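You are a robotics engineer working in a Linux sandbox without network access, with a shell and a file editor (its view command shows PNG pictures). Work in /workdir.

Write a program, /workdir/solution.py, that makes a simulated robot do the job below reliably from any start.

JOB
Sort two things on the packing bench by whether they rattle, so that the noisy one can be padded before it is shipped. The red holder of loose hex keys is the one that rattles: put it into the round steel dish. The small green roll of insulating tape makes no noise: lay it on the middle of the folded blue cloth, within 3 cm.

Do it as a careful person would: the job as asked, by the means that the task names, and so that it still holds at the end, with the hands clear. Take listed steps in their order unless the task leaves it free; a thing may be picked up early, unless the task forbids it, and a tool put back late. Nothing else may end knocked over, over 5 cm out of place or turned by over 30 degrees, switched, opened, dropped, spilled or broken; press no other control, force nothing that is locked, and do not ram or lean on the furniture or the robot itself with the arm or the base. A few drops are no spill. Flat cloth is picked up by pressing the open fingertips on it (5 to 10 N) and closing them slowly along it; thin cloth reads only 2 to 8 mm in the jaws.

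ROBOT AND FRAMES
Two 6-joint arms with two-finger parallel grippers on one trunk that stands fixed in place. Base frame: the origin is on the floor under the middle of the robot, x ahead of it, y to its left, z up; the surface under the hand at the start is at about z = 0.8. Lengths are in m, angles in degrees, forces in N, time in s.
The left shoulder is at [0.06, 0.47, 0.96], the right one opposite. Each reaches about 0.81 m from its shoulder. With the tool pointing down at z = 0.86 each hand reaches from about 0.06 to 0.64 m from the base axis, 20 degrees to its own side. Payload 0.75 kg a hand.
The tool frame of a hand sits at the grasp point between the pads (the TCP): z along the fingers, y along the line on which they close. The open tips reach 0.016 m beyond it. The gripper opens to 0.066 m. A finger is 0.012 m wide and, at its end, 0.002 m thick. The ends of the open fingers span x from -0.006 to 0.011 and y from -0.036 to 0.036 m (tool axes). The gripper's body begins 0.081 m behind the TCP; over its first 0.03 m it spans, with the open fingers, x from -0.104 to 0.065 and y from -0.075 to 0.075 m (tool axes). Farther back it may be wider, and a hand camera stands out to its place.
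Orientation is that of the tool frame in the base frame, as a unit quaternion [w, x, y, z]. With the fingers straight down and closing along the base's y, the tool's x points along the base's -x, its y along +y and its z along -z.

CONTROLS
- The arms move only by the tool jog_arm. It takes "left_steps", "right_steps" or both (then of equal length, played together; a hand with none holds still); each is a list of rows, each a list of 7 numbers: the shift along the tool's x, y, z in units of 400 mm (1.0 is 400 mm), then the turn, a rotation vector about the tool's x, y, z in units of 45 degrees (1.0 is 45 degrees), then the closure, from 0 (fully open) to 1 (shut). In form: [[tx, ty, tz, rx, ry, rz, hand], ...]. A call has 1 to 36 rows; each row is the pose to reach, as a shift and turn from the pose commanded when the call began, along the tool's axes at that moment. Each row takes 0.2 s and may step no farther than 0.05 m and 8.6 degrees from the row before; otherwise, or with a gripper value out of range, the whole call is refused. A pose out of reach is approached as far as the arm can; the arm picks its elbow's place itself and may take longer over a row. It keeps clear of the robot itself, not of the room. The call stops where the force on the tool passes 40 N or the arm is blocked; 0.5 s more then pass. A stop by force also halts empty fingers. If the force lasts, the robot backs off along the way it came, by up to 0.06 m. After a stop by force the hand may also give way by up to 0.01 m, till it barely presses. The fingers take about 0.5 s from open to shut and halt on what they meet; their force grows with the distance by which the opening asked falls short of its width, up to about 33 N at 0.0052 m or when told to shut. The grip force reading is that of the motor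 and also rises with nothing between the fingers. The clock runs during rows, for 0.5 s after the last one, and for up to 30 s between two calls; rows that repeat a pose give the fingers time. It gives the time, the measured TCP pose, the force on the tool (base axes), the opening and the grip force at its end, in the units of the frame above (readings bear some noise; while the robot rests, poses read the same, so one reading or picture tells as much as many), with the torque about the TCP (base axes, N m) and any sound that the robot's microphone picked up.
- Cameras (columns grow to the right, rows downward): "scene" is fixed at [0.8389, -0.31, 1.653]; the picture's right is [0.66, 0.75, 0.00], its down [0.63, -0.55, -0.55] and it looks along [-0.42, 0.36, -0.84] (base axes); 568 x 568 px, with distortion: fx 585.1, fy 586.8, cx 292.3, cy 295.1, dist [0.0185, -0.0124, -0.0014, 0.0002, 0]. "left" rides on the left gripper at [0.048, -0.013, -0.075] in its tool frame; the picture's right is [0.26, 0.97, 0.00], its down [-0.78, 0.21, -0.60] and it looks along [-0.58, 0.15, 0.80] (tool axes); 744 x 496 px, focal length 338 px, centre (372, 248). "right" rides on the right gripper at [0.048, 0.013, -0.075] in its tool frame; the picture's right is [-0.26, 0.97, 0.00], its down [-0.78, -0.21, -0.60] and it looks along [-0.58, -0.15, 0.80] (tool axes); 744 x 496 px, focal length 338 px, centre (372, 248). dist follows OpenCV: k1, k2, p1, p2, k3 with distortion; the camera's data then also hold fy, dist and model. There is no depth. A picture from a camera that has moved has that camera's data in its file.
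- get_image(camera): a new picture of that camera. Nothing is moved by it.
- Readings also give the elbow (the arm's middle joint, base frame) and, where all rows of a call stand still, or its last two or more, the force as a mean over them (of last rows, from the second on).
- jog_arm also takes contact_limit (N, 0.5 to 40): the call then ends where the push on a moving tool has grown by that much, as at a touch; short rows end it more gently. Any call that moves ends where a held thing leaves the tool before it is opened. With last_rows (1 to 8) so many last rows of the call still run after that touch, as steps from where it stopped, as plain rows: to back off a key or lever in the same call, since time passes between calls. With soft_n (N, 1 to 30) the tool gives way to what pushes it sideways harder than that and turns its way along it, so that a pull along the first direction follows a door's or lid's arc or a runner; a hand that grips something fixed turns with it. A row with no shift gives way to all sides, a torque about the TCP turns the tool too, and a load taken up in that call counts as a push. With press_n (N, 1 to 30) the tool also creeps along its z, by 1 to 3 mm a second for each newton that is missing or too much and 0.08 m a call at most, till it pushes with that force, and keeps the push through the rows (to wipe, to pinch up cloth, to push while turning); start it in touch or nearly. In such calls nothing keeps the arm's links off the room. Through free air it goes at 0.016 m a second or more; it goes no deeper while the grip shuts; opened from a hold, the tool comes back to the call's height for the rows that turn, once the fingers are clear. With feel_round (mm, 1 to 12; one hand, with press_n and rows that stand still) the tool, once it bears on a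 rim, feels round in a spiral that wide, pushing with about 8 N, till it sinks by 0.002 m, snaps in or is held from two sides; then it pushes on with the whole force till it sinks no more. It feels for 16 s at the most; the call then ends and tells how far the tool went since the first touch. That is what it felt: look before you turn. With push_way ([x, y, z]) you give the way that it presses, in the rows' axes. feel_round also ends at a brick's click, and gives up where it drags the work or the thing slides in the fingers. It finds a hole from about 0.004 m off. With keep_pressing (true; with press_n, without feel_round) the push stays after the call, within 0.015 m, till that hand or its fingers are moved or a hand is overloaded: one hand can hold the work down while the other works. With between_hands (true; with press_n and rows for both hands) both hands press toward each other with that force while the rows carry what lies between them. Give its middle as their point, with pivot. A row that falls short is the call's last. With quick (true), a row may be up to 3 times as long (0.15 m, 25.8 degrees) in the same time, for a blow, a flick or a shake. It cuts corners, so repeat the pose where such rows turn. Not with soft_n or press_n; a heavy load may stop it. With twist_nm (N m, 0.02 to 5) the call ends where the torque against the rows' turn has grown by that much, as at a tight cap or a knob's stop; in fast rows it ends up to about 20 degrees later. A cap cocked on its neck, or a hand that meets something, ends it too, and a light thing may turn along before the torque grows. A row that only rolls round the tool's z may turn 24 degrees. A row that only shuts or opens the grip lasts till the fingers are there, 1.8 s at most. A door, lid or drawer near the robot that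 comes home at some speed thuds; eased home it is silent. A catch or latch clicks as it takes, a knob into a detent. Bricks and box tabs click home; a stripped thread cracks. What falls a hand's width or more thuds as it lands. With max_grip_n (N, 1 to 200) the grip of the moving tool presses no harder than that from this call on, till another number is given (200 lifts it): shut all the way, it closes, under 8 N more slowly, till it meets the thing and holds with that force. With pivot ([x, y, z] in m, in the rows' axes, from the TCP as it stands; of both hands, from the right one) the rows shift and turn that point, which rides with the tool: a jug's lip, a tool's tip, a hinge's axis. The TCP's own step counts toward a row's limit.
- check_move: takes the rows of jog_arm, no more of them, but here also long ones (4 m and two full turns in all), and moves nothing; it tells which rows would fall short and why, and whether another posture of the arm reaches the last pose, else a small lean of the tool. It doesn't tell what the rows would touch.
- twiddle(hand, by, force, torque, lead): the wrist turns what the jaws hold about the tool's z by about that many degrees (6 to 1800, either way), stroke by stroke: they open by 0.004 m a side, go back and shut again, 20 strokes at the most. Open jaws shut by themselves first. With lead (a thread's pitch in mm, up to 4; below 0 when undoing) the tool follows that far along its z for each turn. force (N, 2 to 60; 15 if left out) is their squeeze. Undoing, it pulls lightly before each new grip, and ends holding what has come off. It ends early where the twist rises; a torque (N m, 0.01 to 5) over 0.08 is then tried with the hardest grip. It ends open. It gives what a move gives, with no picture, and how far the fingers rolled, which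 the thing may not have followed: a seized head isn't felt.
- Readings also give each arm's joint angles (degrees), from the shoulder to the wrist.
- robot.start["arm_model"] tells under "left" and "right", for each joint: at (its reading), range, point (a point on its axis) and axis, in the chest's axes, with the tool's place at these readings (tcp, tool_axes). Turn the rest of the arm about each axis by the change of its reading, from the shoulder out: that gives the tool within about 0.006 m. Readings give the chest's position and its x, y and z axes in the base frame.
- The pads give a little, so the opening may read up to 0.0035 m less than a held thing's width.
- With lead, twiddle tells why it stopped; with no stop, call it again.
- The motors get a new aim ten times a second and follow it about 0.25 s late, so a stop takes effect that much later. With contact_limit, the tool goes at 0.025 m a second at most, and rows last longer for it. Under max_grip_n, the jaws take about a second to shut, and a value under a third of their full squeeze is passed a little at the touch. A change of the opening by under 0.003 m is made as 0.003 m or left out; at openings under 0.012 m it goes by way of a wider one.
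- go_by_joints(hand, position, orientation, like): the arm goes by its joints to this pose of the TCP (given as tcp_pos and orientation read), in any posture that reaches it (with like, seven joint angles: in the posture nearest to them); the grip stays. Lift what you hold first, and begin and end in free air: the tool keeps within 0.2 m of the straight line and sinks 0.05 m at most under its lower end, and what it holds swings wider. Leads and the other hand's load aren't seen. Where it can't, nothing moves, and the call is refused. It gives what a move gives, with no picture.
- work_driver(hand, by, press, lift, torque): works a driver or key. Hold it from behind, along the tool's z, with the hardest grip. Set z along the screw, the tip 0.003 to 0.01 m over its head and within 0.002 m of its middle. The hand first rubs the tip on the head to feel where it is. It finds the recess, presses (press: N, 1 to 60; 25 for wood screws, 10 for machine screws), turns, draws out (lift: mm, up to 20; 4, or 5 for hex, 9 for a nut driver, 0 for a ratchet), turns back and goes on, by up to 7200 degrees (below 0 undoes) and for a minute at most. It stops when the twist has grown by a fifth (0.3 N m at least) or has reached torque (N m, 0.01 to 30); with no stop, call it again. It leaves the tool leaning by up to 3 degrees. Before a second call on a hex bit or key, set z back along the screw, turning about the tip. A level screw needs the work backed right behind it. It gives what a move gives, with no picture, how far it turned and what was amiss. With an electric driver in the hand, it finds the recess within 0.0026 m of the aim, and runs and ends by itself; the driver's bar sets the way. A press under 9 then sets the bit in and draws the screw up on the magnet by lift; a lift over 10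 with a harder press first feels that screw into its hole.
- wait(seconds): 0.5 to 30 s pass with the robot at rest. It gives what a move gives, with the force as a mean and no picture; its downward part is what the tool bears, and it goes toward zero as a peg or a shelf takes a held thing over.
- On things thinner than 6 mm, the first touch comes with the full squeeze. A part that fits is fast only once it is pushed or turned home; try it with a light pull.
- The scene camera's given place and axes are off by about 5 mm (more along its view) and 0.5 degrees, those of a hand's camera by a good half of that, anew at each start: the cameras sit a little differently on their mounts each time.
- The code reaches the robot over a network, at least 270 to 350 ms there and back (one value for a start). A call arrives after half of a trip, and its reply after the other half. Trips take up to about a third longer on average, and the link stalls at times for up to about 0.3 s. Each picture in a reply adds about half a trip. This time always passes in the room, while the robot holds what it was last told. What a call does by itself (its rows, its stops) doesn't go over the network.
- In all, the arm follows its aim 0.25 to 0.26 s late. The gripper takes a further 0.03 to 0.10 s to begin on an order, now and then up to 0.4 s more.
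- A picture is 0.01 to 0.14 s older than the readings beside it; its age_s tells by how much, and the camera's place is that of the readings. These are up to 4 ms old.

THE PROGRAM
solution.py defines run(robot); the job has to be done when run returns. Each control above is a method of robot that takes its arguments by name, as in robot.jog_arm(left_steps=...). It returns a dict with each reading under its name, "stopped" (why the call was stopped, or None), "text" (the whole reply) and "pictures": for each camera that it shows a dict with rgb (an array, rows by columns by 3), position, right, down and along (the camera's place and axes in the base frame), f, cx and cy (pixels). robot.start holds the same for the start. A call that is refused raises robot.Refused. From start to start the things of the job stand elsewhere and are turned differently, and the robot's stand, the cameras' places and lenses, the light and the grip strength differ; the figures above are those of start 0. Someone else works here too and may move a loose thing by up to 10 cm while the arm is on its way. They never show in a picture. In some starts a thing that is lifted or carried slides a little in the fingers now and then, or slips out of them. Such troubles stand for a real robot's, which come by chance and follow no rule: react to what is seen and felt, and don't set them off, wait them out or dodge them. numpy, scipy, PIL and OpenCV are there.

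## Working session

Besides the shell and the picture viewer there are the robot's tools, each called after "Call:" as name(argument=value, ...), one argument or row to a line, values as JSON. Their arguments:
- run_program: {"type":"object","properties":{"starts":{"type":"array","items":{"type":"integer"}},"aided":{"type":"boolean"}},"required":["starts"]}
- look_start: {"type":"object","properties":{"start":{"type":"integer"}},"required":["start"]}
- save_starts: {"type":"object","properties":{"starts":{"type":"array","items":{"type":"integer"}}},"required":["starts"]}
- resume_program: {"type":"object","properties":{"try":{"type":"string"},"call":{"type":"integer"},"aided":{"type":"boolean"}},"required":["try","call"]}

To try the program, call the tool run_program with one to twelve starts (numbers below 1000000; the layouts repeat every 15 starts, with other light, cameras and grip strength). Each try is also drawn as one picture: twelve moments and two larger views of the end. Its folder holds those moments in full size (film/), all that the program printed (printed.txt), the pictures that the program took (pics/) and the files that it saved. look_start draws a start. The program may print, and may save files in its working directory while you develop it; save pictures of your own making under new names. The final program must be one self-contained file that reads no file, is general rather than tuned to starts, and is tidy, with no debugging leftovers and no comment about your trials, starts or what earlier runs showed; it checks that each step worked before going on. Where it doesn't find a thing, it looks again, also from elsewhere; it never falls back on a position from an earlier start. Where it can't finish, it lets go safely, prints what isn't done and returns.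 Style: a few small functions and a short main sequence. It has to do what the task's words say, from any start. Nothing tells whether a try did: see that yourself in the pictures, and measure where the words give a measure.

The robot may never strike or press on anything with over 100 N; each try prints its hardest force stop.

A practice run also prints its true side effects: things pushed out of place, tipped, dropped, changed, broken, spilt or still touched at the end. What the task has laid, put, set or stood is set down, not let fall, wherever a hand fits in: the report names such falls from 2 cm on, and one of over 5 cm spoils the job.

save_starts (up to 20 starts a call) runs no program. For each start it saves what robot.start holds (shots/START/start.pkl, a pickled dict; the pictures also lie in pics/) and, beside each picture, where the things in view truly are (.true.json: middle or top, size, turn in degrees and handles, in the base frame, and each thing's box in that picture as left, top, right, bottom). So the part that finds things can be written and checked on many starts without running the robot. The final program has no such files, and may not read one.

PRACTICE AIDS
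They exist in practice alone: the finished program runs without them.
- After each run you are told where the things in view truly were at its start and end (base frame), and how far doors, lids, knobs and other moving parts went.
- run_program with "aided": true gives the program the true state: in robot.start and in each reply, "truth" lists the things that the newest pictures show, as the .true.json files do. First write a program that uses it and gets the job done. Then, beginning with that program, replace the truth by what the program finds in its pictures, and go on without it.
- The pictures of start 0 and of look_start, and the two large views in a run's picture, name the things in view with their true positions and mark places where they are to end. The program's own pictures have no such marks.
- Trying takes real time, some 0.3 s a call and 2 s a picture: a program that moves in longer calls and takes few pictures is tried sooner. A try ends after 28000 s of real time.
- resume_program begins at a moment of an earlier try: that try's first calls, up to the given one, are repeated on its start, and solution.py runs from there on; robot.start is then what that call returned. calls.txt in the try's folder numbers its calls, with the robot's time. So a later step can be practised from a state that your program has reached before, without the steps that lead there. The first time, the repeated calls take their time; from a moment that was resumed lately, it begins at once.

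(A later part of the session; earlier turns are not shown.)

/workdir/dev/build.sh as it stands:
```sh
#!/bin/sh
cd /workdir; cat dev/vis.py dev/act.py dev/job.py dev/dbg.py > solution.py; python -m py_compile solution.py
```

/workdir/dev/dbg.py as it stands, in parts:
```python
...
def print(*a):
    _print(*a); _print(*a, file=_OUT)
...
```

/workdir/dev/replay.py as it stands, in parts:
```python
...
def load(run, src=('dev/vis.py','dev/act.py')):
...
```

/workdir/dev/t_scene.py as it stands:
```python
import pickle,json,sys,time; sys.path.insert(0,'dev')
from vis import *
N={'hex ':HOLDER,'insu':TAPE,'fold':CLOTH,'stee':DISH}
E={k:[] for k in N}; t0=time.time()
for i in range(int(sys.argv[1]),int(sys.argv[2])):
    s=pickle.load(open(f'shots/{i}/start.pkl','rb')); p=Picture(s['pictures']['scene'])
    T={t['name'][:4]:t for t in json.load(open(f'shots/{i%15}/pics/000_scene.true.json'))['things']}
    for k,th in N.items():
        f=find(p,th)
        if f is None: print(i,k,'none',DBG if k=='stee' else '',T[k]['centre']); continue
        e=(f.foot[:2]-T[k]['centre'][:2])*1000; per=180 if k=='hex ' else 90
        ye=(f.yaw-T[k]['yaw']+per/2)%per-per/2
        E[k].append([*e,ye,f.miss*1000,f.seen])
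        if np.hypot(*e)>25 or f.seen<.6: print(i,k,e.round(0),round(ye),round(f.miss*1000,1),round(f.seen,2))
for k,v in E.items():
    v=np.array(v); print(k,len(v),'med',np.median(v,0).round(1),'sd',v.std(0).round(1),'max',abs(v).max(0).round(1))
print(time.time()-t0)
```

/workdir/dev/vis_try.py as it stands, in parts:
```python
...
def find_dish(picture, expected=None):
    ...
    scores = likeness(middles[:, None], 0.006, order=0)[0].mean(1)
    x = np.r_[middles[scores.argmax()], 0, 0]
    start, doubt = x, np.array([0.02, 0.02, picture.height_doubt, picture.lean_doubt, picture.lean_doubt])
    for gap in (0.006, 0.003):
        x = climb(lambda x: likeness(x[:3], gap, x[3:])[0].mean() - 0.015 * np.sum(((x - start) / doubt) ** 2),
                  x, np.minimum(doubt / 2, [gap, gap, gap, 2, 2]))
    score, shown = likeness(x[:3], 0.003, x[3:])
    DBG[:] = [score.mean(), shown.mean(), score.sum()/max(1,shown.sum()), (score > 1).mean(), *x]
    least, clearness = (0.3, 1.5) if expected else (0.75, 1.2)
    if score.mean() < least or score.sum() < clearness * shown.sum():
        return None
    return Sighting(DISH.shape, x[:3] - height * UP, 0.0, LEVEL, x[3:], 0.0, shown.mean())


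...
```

```bash
cd /workdir && python - <<'E'
import re
s=open('dev/vis_try.py').read()
old='''    least, clearness = (0.3, 1.5) if expected else (0.75, 1.2)
    if score.mean() < least or score.sum() < clearness * shown.sum():
        return None
'''
new='''    least, clearness = (0.3, 1.5) if expected else (0.75, 2.2 - score.mean())
    if score.mean() < least or score.sum() < clearness * shown.sum():
        return None
'''
assert old in s
open('dev/vis_try.py','w').write(s.replace(old,new))
E
python - <<'E'
import numpy as np
np.set_printoptions(suppress=True,precision=2,linewidth=200)
R=np.load('/tmp/dish.npy')
print('true sum lowest',np.sort(R[:,2]+R[:,4])[:10]); m=R[:,6]>0.6
print('false sum highest',np.sort((R[:,6]+R[:,8])[m])[-10:])
H=np.load('/tmp/dh.npy')
for kind in (0,1):
    h=H[H[:,3]==kind]; good=h[:,5]<30
    acc=(h[:,6]>0.75)&(h[:,6]+h[:,8]>2.2)
    print(kind,len(h),'good',good.sum(),'acc good',(acc&good).sum(),'acc bad',(acc&~good).sum())
    print(h[good&~acc]); print(h[~good][np.argsort(-(h[~good,6]+h[~good,8]))][:6])
E
```

```text
true sum lowest [2.33 2.33 2.39 2.47 2.49 2.51 2.51 2.54 2.55 2.59]
false sum highest [1.99 2.   2.02 2.05 2.07 2.09 2.1  2.14 2.17 2.28]
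0 161 good 160 acc good 158 acc bad 0
[[ 24.   122.    10.     0.     0.    24.25   0.85   0.92   0.93   0.58]
 [ 24.    89.     0.     0.     0.    10.39   0.54   0.74   0.74   0.33]]
[[ 24.    89.     6.     0.     1.   156.09   0.84   0.68   1.23   0.42]]
1 51 good 26 acc good 26 acc bad 0
[]
[[ 16.    33.     1.     1.     0.   324.43   0.68   0.4    1.71   0.42]
 [ 16.    33.    24.     1.     0.   317.96   0.68   0.41   1.64   0.4 ]
 [ 16.    33.    11.     1.     0.   323.24   0.66   0.4    1.63   0.39]
 [ 16.    40.    34.     1.     0.   423.58   0.48   0.33   1.47   0.24]
 [ 16.    40.     9.     1.     0.   403.73   0.8    0.9    0.9    0.46]
 [ 16.    43.    37.     1.     0.   455.23   0.7    0.74   0.95   0.42]]
```

```bash
cd /workdir && cat dev/mont.py dev/replay.py; ls runs/024_start89/pics | head -30; grep -n "pic \|find (" runs/024_start89/trace.txt | head -40; python - <<'E'
import numpy as np
np.set_printoptions(suppress=True,precision=2,linewidth=200)
R=np.load('/tmp/dish.npy')
print(R[np.argsort(-(R[:,6]+R[:,8])*(R[:,6]>0.6))][:6])
E
```

```text
import sys,glob
from PIL import Image,ImageDraw
d=sys.argv[1]; f=[x for x in sorted(glob.glob(d+'/pics/*.png')) if '/000_' not in x]
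idx=[int(a) for a in sys.argv[2].split(',')] if len(sys.argv)>2 else range(len(f))
W,H=372,248; C=5
M=Image.new('RGB',(W*C,H*((len(idx)+C-1)//C)))
for n,i in enumerate(idx):
    im=Image.open(f[i]); im.thumbnail((W,H)); ImageDraw.Draw(im).text((3,3),str(i),fill=(255,255,0))
    M.paste(im,(W*(n%C),H*(n//C)))
M.save('/tmp/m.png')
import pickle,glob,json,numpy as np,os
from PIL import Image
def load(run, src=('dev/vis.py','dev/act.py')):
    ns={}
    exec(''.join(open(f).read() for f in src),ns)
    log=pickle.load(open(run+'/log.pkl','rb'))
    files=[x for x in sorted(glob.glob(run+'/pics/*.png')) if '/000_' not in x]
    start=pickle.load(open(run+'/start.pkl','rb')) if os.path.exists(run+'/start.pkl') else pickle.load(open(f"shots/{run.split('start')[1]}/start.pkl",'rb'))
    class R: pass
    R.start=start
    readings=dict(start)
    hands={s:ns['Hand'](R,readings,s) for s in ('left','right')}
    def pic(i):
        n,cam,rd,data,truth=log[i][:5]
        data=dict(data,rgb=np.array(Image.open(files[i]).convert('RGB')))
        readings.update(rd)
        return (ns['Picture'](data) if cam=='scene' else hands[cam].picture(data)),hands.get(cam),truth
    return ns,log,pic
def fmt(s):
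    return None if s is None else (np.round(s.foot*1000).tolist(),round(float(s.yaw)),np.round(s.slope,1).tolist(),round(float(s.miss)*1000,1),round(float(s.seen),2))
000_left.json
000_left.png
000_right.json
000_right.png
000_scene.json
000_scene.png
004_scene.json
004_scene.png
007_left.json
007_left.png
010_left.json
010_left.png
014_left.json
014_left.png
023_left.json
023_left.png
036_left.json
036_left.png
038_scene.json
038_scene.png
041_left.json
041_left.png
061_scene.json
061_scene.png
065_left.json
065_left.png
068_left.json
068_left.png
070_scene.json
070_scene.png
3:  pic 0 scene call 3 hex [0.328, 0.055, 0.814]178.0 stee[0.563, 0.272, 0.821]173.0 insu[0.465, 0.075, 0.809]-35.0 fold[0.458, -0.127, 0.81]-94.0
4:     find ('steel dish', None, [0.47, 0.77, 0.61])
7:  pic 1 left call 5 hex [0.328, 0.055, 0.814]178.0 stee[0.563, 0.272, 0.821]173.0 insu[0.465, 0.075, 0.809]-35.0 fold[0.458, -0.127, 0.81]-94.0
9:     find ('steel dish', ([564, 266, 798], 0, [0.0, 0.0], [1.9, 0.6], 0.0, 0.4, ''), [0.53, 0.4, 1.32])
13:  pic 2 left call 7 hex [0.328, 0.055, 0.814]178.0 stee[0.563, 0.272, 0.821]173.0 insu[0.465, 0.075, 0.809]-35.0 fold[0.458, -0.127, 0.81]-94.0
15:     find ('steel dish', ([562, 269, 807], 0, [0.0, 0.0], [1.6, 1.3], 0.0, 0.89, ''), [1.14, 0.89, 1.29])
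22:  pic 3 left call 10 hex [0.328, 0.055, 0.814]178.0 stee[0.563, 0.272, 0.821]173.0 insu[0.465, 0.075, 0.809]-35.0 fold[0.458, -0.127, 0.81]-94.0
30:  pic 4 left call 17 hex [0.328, 0.055, 0.814]178.0 stee[0.563, 0.272, 0.821]173.0 insu[0.465, 0.075, 0.809]-35.0 fold[0.458, -0.127, 0.81]-94.0
43:  pic 5 left call 27 hex [0.471, 0.31, 0.901]159.0 stee[0.563, 0.272, 0.821]173.0 insu[0.465, 0.075, 0.809]-35.0 fold[0.458, -0.127, 0.81]-94.0
45:     find ('steel dish', ([581, 263, 801], 0, [0.0, 0.0], [0.8, -0.7], 0.0, 0.19, ''), [0.25, 0.19, 1.32])
46:  pic 6 scene call 28 hex [0.471, 0.31, 0.901]159.0 stee[0.563, 0.272, 0.821]173.0 insu[0.465, 0.075, 0.809]-35.0 fold[0.458, -0.127, 0.81]-94.0
47:     find ('steel dish', ([409, 300, 800], 0, [0.0, 0.0], [0.0, 0.0], 0.0, 0.68, ''), [0.56, 0.68, 0.82])
49:  pic 7 left call 30 hex [0.571, 0.276, 0.91]159.0 stee[0.563, 0.272, 0.821]173.0 insu[0.465, 0.075, 0.809]-35.0 fold[0.458, -0.127, 0.81]-94.0
50:     find ('steel dish', ([567, 267, 800], 0, [0.0, 0.0], [0.0, 0.0], 0.0, 0.32, ''), [0.51, 0.32, 1.6])
68:  pic 8 scene call 45 hex [0.568, 0.273, 0.828]159.0 stee[0.563, 0.272, 0.821]173.0 insu[0.465, 0.075, 0.809]-35.0 fold[0.458, -0.127, 0.81]-94.0
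69:     find ('steel dish', None, [0.39, 0.56, 0.71])
73:  pic 9 left call 48 hex [0.568, 0.273, 0.828]159.0 stee[0.563, 0.272, 0.821]173.0 insu[0.465, 0.075, 0.809]-35.0 fold[0.458, -0.127, 0.81]-94.0
75:     find ('steel dish', ([570, 262, 799], 0, [0.0, 0.0], [-0.0, -0.6], 0.0, 0.42, ''), [0.59, 0.42, 1.41])
79:  pic 10 left call 50 hex [0.568, 0.273, 0.828]159.0 stee[0.563, 0.272, 0.821]173.0 insu[0.465, 0.075, 0.809]-35.0 fold[0.458, -0.127, 0.81]-94.0
81:     find ('steel dish', ([562, 269, 806], 0, [0.0, 0.0], [1.5, 1.3], 0.0, 0.9, ''), [1.27, 0.9, 1.41])
86:  pic 11 scene call 52 hex [0.568, 0.273, 0.828]159.0 stee[0.563, 0.272, 0.821]173.0 insu[0.465, 0.075, 0.809]-35.0 fold[0.458, -0.127, 0.81]-94.0
87:     find ('blue cloth', ([460, -126, 800], 87, [0.0, 0.0], [-0.0, -0.0], 2.6, 0.98, ''), '')
94:  pic 12 right call 55 hex [0.568, 0.273, 0.828]159.0 stee[0.563, 0.272, 0.821]173.0 insu[0.465, 0.075, 0.809]-35.0 fold[0.458, -0.127, 0.81]-94.0
101:  pic 13 right call 61 hex [0.568, 0.273, 0.828]159.0 stee[0.563, 0.272, 0.821]173.0 insu[0.465, 0.075, 0.809]-35.0 fold[0.458, -0.127, 0.81]-94.0
115:  pic 14 right call 72 hex [0.568, 0.273, 0.828]159.0 stee[0.563, 0.272, 0.821]173.0 insu[0.382, -0.157, 0.907]-68.0 fold[0.458, -0.127, 0.81]-94.0
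117:     find ('blue cloth', ([457, -135, 800], 82, [0.0, 0.0], [0.7, -1.0], 1.1, 0.3, ''), '')
118:  pic 15 scene call 73 hex [0.568, 0.273, 0.828]159.0 stee[0.563, 0.272, 0.821]173.0 insu[0.382, -0.157, 0.907]-68.0 fold[0.458, -0.127, 0.81]-94.0
119:     find ('blue cloth', ([460, -126, 800], 87, [0.0, 0.0], [-0.0, -0.0], 2.8, 0.88, ''), '')
121:  pic 16 right call 75 hex [0.568, 0.273, 0.828]159.0 stee[0.563, 0.272, 0.821]173.0 insu[0.46, -0.131, 0.918]-69.0 fold[0.458, -0.127, 0.81]-94.0
122:     find ('blue cloth', ([462, -136, 800], 84, [0.0, 0.0], [-1.5, -3.0], 1.3, 0.35, ''), '')
140:  pic 17 scene call 90 hex [0.568, 0.273, 0.828]159.0 stee[0.563, 0.272, 0.821]173.0 insu[0.457, -0.13, 0.83]-68.0 fold[0.458, -0.127, 0.81]-94.0
141:     find ('blue cloth', ([460, -126, 800], 87, [0.0, 0.0], [-0.0, -0.0], 2.6, 0.98, ''), '')
145:  pic 18 scene call 91 hex [0.568, 0.273, 0.828]159.0 stee[0.563, 0.272, 0.821]173.0 insu[0.457, -0.13, 0.83]-68.0 fold[0.458, -0.127, 0.81]-94.0
146:     find ('steel dish', None, [0.37, 0.61, 0.61])
149:  pic 19 left call 93 hex [0.568, 0.273, 0.828]159.0 stee[0.563, 0.272, 0.821]173.0 insu[0.457, -0.13, 0.83]-68.0 fold[0.458, -0.127, 0.81]-94.0
151:     find ('steel dish', ([561, 264, 804], 0, [0.0, 0.0], [0.6, -0.4], 0.0, 0.4, ''), [0.56, 0.4, 1.39])
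155:  pic 20 left call 95 hex [0.568, 0.273, 0.828]159.0 stee[0.563, 0.272, 0.821]173.0 insu[0.457, -0.13, 0.83]-68.0 fold[0.458, -0.127, 0.81]-94.0
157:     find ('steel dish', ([562, 270, 809], 0, [0.0, 0.0], [1.9, 0.7], 0.0, 0.9, ''), [1.29, 0.9, 1.44])
162:  pic 21 scene call 97 hex [0.568, 0.273, 0.828]159.0 stee[0.563, 0.272, 0.821]173.0 insu[0.457, -0.13, 0.83]-68.0 fold[0.458, -0.127, 0.81]-94.0
163:     find ('blue cloth', ([460, -126, 800], 87, [0.0, 0.0], [-0.0, -0.0], 2.6, 0.98, ''), '')
[[171.     3.25   2.06   1.     2.06   0.97   0.62   0.37   1.66   0.31]
 [ 37.    12.08   1.85   1.     1.86   0.97   0.6    0.38   1.57   0.32]
 [170.     6.99   1.66   0.81   2.07   0.79   0.63   0.42   1.51   0.35]
 [ 58.     5.39   1.52   1.     1.52   0.93   0.62   0.42   1.48   0.35]
 [ 31.     5.83   1.95   1.     1.95   0.96   0.61   0.42   1.48   0.36]
 [161.     7.37   1.71   0.95   1.81   0.89   0.65   0.45   1.43   0.29]]
```

View /workdir/runs/024_start89/pics/004_scene.png

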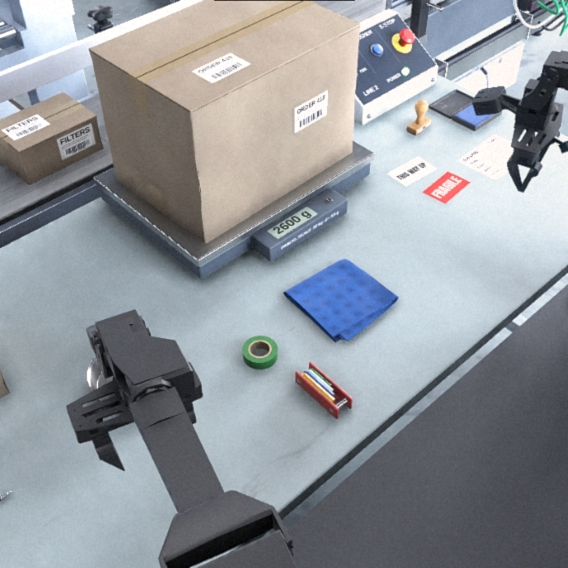

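View /workdir/runs/024_start89/pics/000_scene.png

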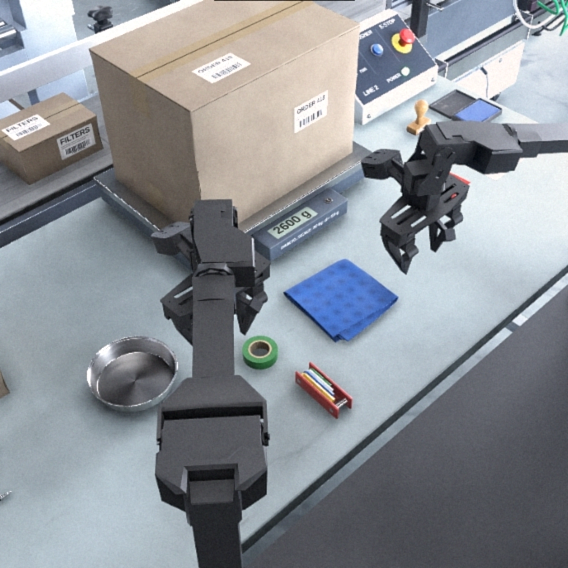

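```bash
cd /workdir && mkdir -p dev/bak24 && cp dev/vis.py dev/act.py dev/job.py dev/bak24/ && cp dev/vis_try.py dev/vis.py && sh dev/build.sh && python dev/t_scene.py 0 60
```

```text
5 hex  [0. 4.] 1 0.6 0.52
20 hex  [ 2. 18.] 0 0.8 0.54
22 stee [-5. -3.] -33 0.0 0.56
29 stee [-9. -8.] 7 0.0 0.6
40 hex  [-15. -20.] 0 0.8 0.71
40 insu [-12. -23.] -39 0.3 1.0
40 fold [-15. -30.] 0 1.6 1.03
50 hex  [-3.  5.] 0 1.2 0.52
hex  60 med [-1.9  1.6  0.5  1.1  1. ] sd [7.  6.9 0.8 0.4 0.1] max [20.2 19.9  2.8  2.6  1. ]
insu 60 med [-1.5  0.7 -5.5  0.5  1. ] sd [ 6.8  7.2 25.4  0.6  0.1] max [19.6 22.7 43.4  4.5  1. ]
fold 60 med [-1.7  0.2  0.3  1.8  1. ] sd [7.  8.2 0.7 0.6 0.1] max [20.3 29.9  3.   3.6  1. ]
stee 60 med [ 0.6  2.4 -6.   0.   1. ] sd [ 6.   6.1 27.7  0.   0.1] max [17.1 16.6 43.   0.   1. ]
91.04454326629639
```

Call:
run_program(
  starts=[122,89,77,117,61,97,200,201,202,203,204,205],
  aided=true,
)

```text
start 122: the program ran to its end; ended at 200 s after 95 calls; force stops 0; side effects: none; picture: runs/025_start122/film.png
truly, at the start (base frame, m): hex key set middle [0.399, 0.179, 0.814], turned 131.0 degrees; steel parts dish middle [0.613, 0.207, 0.821], turned -151.0 degrees; insulating tape middle [0.271, -0.017, 0.809], turned 113.0 degrees; folded cleaning cloth middle [0.382, -0.21, 0.81], turned -171.0 degrees
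truly, at the end (base frame, m): hex key set middle [0.616, 0.211, 0.828], turned 157.0 degrees; steel parts dish middle [0.613, 0.207, 0.821], turned -151.0 degrees; folded cleaning cloth middle [0.382, -0.21, 0.81], turned -171.0 degrees; tare key middle [0.645, -0.375, 0.85], slid to -0.0 (shut 0.0, open 0.002); marker pen middle [0.6, 0.48, 0.809], turned -82.0 degrees; shipping label middle [0.54, -0.64, 0.801], turned -85.0 degrees
truly, parts that move: tare key slides from 0 (shut) to 2 (open) mm: -0 at the start, -0 to -0 on the way, -0 at the end
S grip15 lined picked down . S+ L L S grip0 lined picked down . L S+ S+ L S+ | pics 21 calls 95 t 200.3

start 89: the program ran to its end; ended at 226 s after 97 calls; force stops 0; side effects: none; picture: runs/025_start89/film.png
truly, at the start (base frame, m): hex key set middle [0.328, 0.055, 0.814], turned 178.0 degrees; steel parts dish middle [0.563, 0.272, 0.821], turned 173.0 degrees; insulating tape middle [0.465, 0.075, 0.809], turned -35.0 degrees; folded cleaning cloth middle [0.458, -0.127, 0.81], turned -94.0 degrees
truly, at the end (base frame, m): hex key set middle [0.568, 0.274, 0.828], turned 159.0 degrees; steel parts dish middle [0.563, 0.272, 0.821], turned 173.0 degrees; insulating tape middle [0.459, -0.13, 0.83], turned -67.0 degrees; folded cleaning cloth middle [0.458, -0.127, 0.81], turned -94.0 degrees; shipping label middle [0.54, -0.54, 0.801], turned -85.0 degrees; pen middle [0.53, 0.6, 0.805], turned -96.0 degrees; marker pen middle [0.6, 0.58, 0.809], turned -82.0 degrees; tare key middle [0.645, -0.275, 0.85], slid to -0.0 (shut 0.0, open 0.002); shipping label middle [0.63, -0.53, 0.801], turned -94.0 degrees
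truly, parts that move: tare key slides from 0 (shut) to 2 (open) mm: -0 at the start, -0 to -0 on the way, -0 at the end
L L S grip0 lined picked down . L L S+ S grip39 lined picked down . S+ L L S+ S+ | pics 22 calls 97 t 225.1

start 77: the program ran to its end; ended at 196 s after 99 calls; force stops 0; side effects: none; picture: runs/025_start77/film.png
truly, at the start (base frame, m): hex key set middle [0.399, 0.179, 0.814], turned 131.0 degrees; steel parts dish middle [0.613, 0.207, 0.821], turned -151.0 degrees; insulating tape middle [0.271, -0.017, 0.809], turned 113.0 degrees; folded cleaning cloth middle [0.382, -0.21, 0.81], turned -171.0 degrees; tare key middle [0.645, -0.375, 0.85], slid to -0.0 (shut 0.0, open 0.002)
truly, at the end (base frame, m): hex key set middle [0.619, 0.208, 0.828], turned 156.0 degrees; steel parts dish middle [0.613, 0.207, 0.821], turned -151.0 degrees; insulating tape middle [0.387, -0.211, 0.83], turned 85.0 degrees; folded cleaning cloth middle [0.382, -0.212, 0.81], turned -171.0 degrees; pen middle [0.53, 0.5, 0.805], turned -96.0 degrees; marker pen middle [0.6, 0.48, 0.809], turned -82.0 degrees; tare key middle [0.645, -0.375, 0.85], slid to -0.0 (shut 0.0, open 0.002); shipping label middle [0.54, -0.64, 0.801], turned -85.0 degrees
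truly, parts that move: tare key slides from 0 (shut) to 2 (open) mm: -0 at the start, -0 to -0 on the way, -0 at the end
S grip21 grip21 lined picked down . S+ L S grip0 lined picked down . S+ S+ S+ | pics 21 calls 99 t 189.6

start 117: the program ran to its end; ended at 202 s after 96 calls; force stops 0; side effects: none; picture: runs/025_start117/film.png
truly, at the start (base frame, m): hex key set middle [0.371, 0.115, 0.814], turned -61.0 degrees; steel parts dish middle [0.685, 0.298, 0.821], turned 41.0 degrees; insulating tape middle [0.403, -0.026, 0.809], turned 159.0 degrees; folded cleaning cloth middle [0.575, -0.1, 0.81], turned -14.0 degrees
truly, at the end (base frame, m): hex key set middle [0.686, 0.303, 0.828], turned -14.0 degrees; steel parts dish middle [0.685, 0.298, 0.821], turned 41.0 degrees; insulating tape middle [0.574, -0.099, 0.83], turned 144.0 degrees; folded cleaning cloth middle [0.575, -0.1, 0.81], turned -14.0 degrees
truly, parts that move: tare key slides from 0 (shut) to 2 (open) mm: -0 at the start, -0 to -0 on the way, -0 at the end
S grip24 LOST S grip24 lined picked down . S+ S grip27 lined picked down . S+ S+ S+ | pics 19 calls 96 t 196.9

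start 61: the program ran to its end; ended at 180 s after 87 calls; force stops 0; side effects: none; picture: runs/025_start61/film.png
truly, at the start (base frame, m): hex key set middle [0.353, 0.154, 0.814], turned 135.0 degrees; steel parts dish middle [0.597, 0.078, 0.821], turned 138.0 degrees; insulating tape middle [0.257, -0.053, 0.809], turned 160.0 degrees; folded cleaning cloth middle [0.363, -0.236, 0.81], turned 180.0 degrees; tare key middle [0.645, -0.375, 0.85], slid to -0.0 (shut 0.0, open 0.002)
truly, at the end (base frame, m): hex key set middle [0.593, 0.082, 0.828], turned 146.0 degrees; steel parts dish middle [0.597, 0.078, 0.821], turned 138.0 degrees; insulating tape middle [0.376, -0.24, 0.83], turned 127.0 degrees; folded cleaning cloth middle [0.363, -0.236, 0.81], turned 180.0 degrees; tare key middle [0.645, -0.375, 0.85], slid to -0.0 (shut 0.0, open 0.002); shipping label middle [0.54, -0.64, 0.801], turned -85.0 degrees
truly, parts that move: tare key slides from 0 (shut) to 2 (open) mm: -0 at the start, -0 to -0 on the way, -0 at the end
S grip24 lined picked down . S+ L S grip0 lined picked down . S+ S+ S+ | pics 19 calls 87 t 174.9

start 97: the program ran to its end; ended at 179 s after 84 calls; force stops 0; side effects: none; picture: runs/025_start97/film.png
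truly, at the start (base frame, m): hex key set middle [0.278, 0.157, 0.814], turned -57.0 degrees; steel parts dish middle [0.607, 0.11, 0.821], turned 33.0 degrees; insulating tape middle [0.297, -0.021, 0.809], turned 90.0 degrees; folded cleaning cloth middle [0.467, -0.335, 0.81], turned -140.0 degrees; tare key middle [0.645, -0.325, 0.85], slid to -0.0 (shut 0.0, open 0.002)
truly, at the end (base frame, m): hex key set middle [0.613, 0.11, 0.828], turned -34.0 degrees; steel parts dish middle [0.607, 0.11, 0.821], turned 33.0 degrees; insulating tape middle [0.469, -0.338, 0.83], turned 43.0 degrees; folded cleaning cloth middle [0.465, -0.338, 0.81], turned -140.0 degrees; shipping label middle [0.54, -0.59, 0.801], turned -85.0 degrees; tare key middle [0.645, -0.325, 0.85], slid to -0.0 (shut 0.0, open 0.002)
truly, parts that move: tare key slides from 0 (shut) to 2 (open) mm: -0 at the start, -0 to -0 on the way, -0 at the end
S grip21 lined picked down . S+ S grip0 lined picked down . S+ S+ S+ | pics 16 calls 84 t 174.0

start 200: the program ran to its end; ended at 171 s after 83 calls; force stops 0; side effects: none; picture: runs/025_start200/film.png
truly, at the start (base frame, m): hex key set middle [0.261, 0.172, 0.814], turned -22.0 degrees; steel parts dish middle [0.617, 0.161, 0.821], turned 154.0 degrees; insulating tape middle [0.354, 0.063, 0.809], turned 160.0 degrees; folded cleaning cloth middle [0.361, -0.226, 0.81], turned 77.0 degrees
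truly, at the end (base frame, m): hex key set middle [0.62, 0.159, 0.828], turned -31.0 degrees; steel parts dish middle [0.617, 0.161, 0.821], turned 154.0 degrees; insulating tape middle [0.356, -0.228, 0.83], turned 136.0 degrees; folded cleaning cloth middle [0.361, -0.226, 0.81], turned 77.0 degrees; pen middle [0.53, 0.6, 0.805], turned -96.0 degrees; tare key middle [0.645, -0.275, 0.85], slid to -0.0 (shut 0.0, open 0.002); marker pen middle [0.6, 0.58, 0.809], turned -82.0 degrees; shipping label middle [0.63, -0.53, 0.801], turned -94.0 degrees
truly, parts that move: tare key slides from 0 (shut) to 2 (open) mm: -0 at the start, -0 to -0 on the way, -0 at the end
S grip21 lined picked down . S+ S grip21 lined picked down . S+ S+ S+ | pics 16 calls 83 t 164.5

start 201: the program ran to its end; ended at 219 s after 106 calls; force stops 0; side effects: none; picture: runs/025_start201/film.png
truly, at the start (base frame, m): hex key set middle [0.399, 0.158, 0.814], turned -147.0 degrees; steel parts dish middle [0.572, 0.123, 0.821], turned 22.0 degrees; insulating tape middle [0.532, -0.061, 0.809], turned 0.0 degrees; folded cleaning cloth middle [0.481, -0.335, 0.81], turned 110.0 degrees
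truly, at the end (base frame, m): hex key set middle [0.578, 0.124, 0.828], turned 147.0 degrees; steel parts dish middle [0.572, 0.123, 0.821], turned 22.0 degrees; insulating tape middle [0.477, -0.335, 0.83], turned -24.0 degrees; folded cleaning cloth middle [0.481, -0.335, 0.81], turned 110.0 degrees; pen middle [0.58, 0.55, 0.805], turned -96.0 degrees; shipping label middle [0.59, -0.59, 0.801], turned -85.0 degrees
truly, parts that move: tare key slides from 0 (shut) to 2 (open) mm: -0 at the start, -0 to -0 on the way, -0 at the end
S grip24 lined SLIP NOPICK S grip24 lined picked down . S+ S grip24 lined picked down . S+ S+ S+ | pics 19 calls 106 t 215.6

start 202: the program ran to its end; ended at 245 s after 117 calls; force stops 0; side effects: none; picture: runs/025_start202/film.png
truly, at the start (base frame, m): hex key set middle [0.278, 0.157, 0.814], turned -57.0 degrees; steel parts dish middle [0.607, 0.11, 0.821], turned 33.0 degrees; insulating tape middle [0.297, -0.021, 0.809], turned 90.0 degrees; folded cleaning cloth middle [0.467, -0.335, 0.81], turned -140.0 degrees; tare key middle [0.645, -0.325, 0.85], slid to -0.0 (shut 0.0, open 0.002)
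truly, at the end (base frame, m): hex key set middle [0.607, 0.109, 0.832], turned -36.0 degrees; steel parts dish middle [0.607, 0.11, 0.821], turned 33.0 degrees; insulating tape middle [0.466, -0.339, 0.83], turned 40.0 degrees; folded cleaning cloth middle [0.467, -0.335, 0.81], turned -140.0 degrees; shipping label middle [0.54, -0.59, 0.801], turned -85.0 degrees; tare key middle [0.645, -0.325, 0.85], slid to -0.0 (shut 0.0, open 0.002)
truly, parts that move: tare key slides from 0 (shut) to 2 (open) mm: -0 at the start, -0 to -0 on the way, -0 at the end
L L S grip21 grip24 lined SLIP NOPICK S grip21 side picked down . S+ S grip0 lined picked down . S+ S+ S+ | pics 23 calls 117 t 241.4

start 203: the program ran to its end; ended at 172 s after 86 calls; force stops 0; side effects: none; picture: runs/025_start203/film.png
truly, at the start (base frame, m): hex key set middle [0.326, 0.253, 0.814], turned 159.0 degrees; steel parts dish middle [0.512, 0.21, 0.821], turned -161.0 degrees; insulating tape middle [0.348, -0.015, 0.809], turned -109.0 degrees; folded cleaning cloth middle [0.51, -0.118, 0.81], turned -18.0 degrees; tare key middle [0.695, -0.275, 0.85], slid to -0.0 (shut 0.0, open 0.002)
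truly, at the end (base frame, m): hex key set middle [0.517, 0.209, 0.828], turned 145.0 degrees; steel parts dish middle [0.512, 0.21, 0.821], turned -161.0 degrees; insulating tape middle [0.514, -0.119, 0.83], turned -115.0 degrees; folded cleaning cloth middle [0.51, -0.118, 0.81], turned -18.0 degrees; shipping label middle [0.59, -0.54, 0.801], turned -85.0 degrees
truly, parts that move: tare key slides from 0 (shut) to 2 (open) mm: -0 at the start, -0 to -0 on the way, -0 at the end
S grip0 lined picked down . S+ S grip9 lined picked down . S+ S+ S+ | pics 18 calls 86 t 168.5

start 204: the program ran to its end; ended at 209 s after 105 calls; force stops 0; side effects: none; picture: runs/025_start204/film.png
truly, at the start (base frame, m): hex key set middle [0.315, 0.213, 0.814], turned -57.0 degrees; steel parts dish middle [0.557, 0.274, 0.821], turned 24.0 degrees; insulating tape middle [0.325, -0.01, 0.809], turned 5.0 degrees; folded cleaning cloth middle [0.38, -0.222, 0.81], turned 104.0 degrees; pen middle [0.58, 0.55, 0.805], turned -96.0 degrees
truly, at the end (base frame, m): hex key set middle [0.568, 0.277, 0.828], turned -20.0 degrees; steel parts dish middle [0.562, 0.269, 0.821], turned 32.0 degrees; insulating tape middle [0.381, -0.227, 0.83], turned -19.0 degrees; folded cleaning cloth middle [0.38, -0.222, 0.81], turned 104.0 degrees; pen middle [0.58, 0.55, 0.805], turned -96.0 degrees
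S grip3 grip3 lined picked down . S+ S grip0 lined picked down . S+ S+ S+ | pics 20 calls 105 t 205.2

start 205: the program ran to its end; ended at 417 s after 193 calls; force stops 0; side effects: none; picture: runs/025_start205/film.png
truly, at the start (base frame, m): hex key set middle [0.312, 0.187, 0.814], turned 120.0 degrees; steel parts dish middle [0.737, 0.216, 0.821], turned -174.0 degrees; insulating tape middle [0.529, 0.013, 0.809], turned -169.0 degrees; folded cleaning cloth middle [0.485, -0.174, 0.81], turned 76.0 degrees; tare key middle [0.695, -0.275, 0.85], slid to -0.0 (shut 0.0, open 0.002)
truly, at the end (base frame, m): hex key set middle [0.746, 0.222, 0.828], turned 161.0 degrees; steel parts dish middle [0.74, 0.219, 0.821], turned -173.0 degrees; insulating tape middle [0.484, -0.172, 0.83], turned -169.0 degrees; folded cleaning cloth middle [0.485, -0.174, 0.81], turned 76.0 degrees; pen middle [0.58, 0.6, 0.805], turned -96.0 degrees
truly, parts that move: tare key slides from 0 (shut) to 2 (open) mm: -0 at the start, -0 to -0 on the way, -0 at the end
S grip33 lined picked SLIP UNDELIVERED S grip39 grip39 lined SLIP NOPICK S grip39 lined SLIP NOPICK S grip39 lined SLIP NOPICK S grip39 lined picked down . S+ S grip33 lined picked down . S+ S+ S+ | pics 32 calls 193 t 413.5
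```

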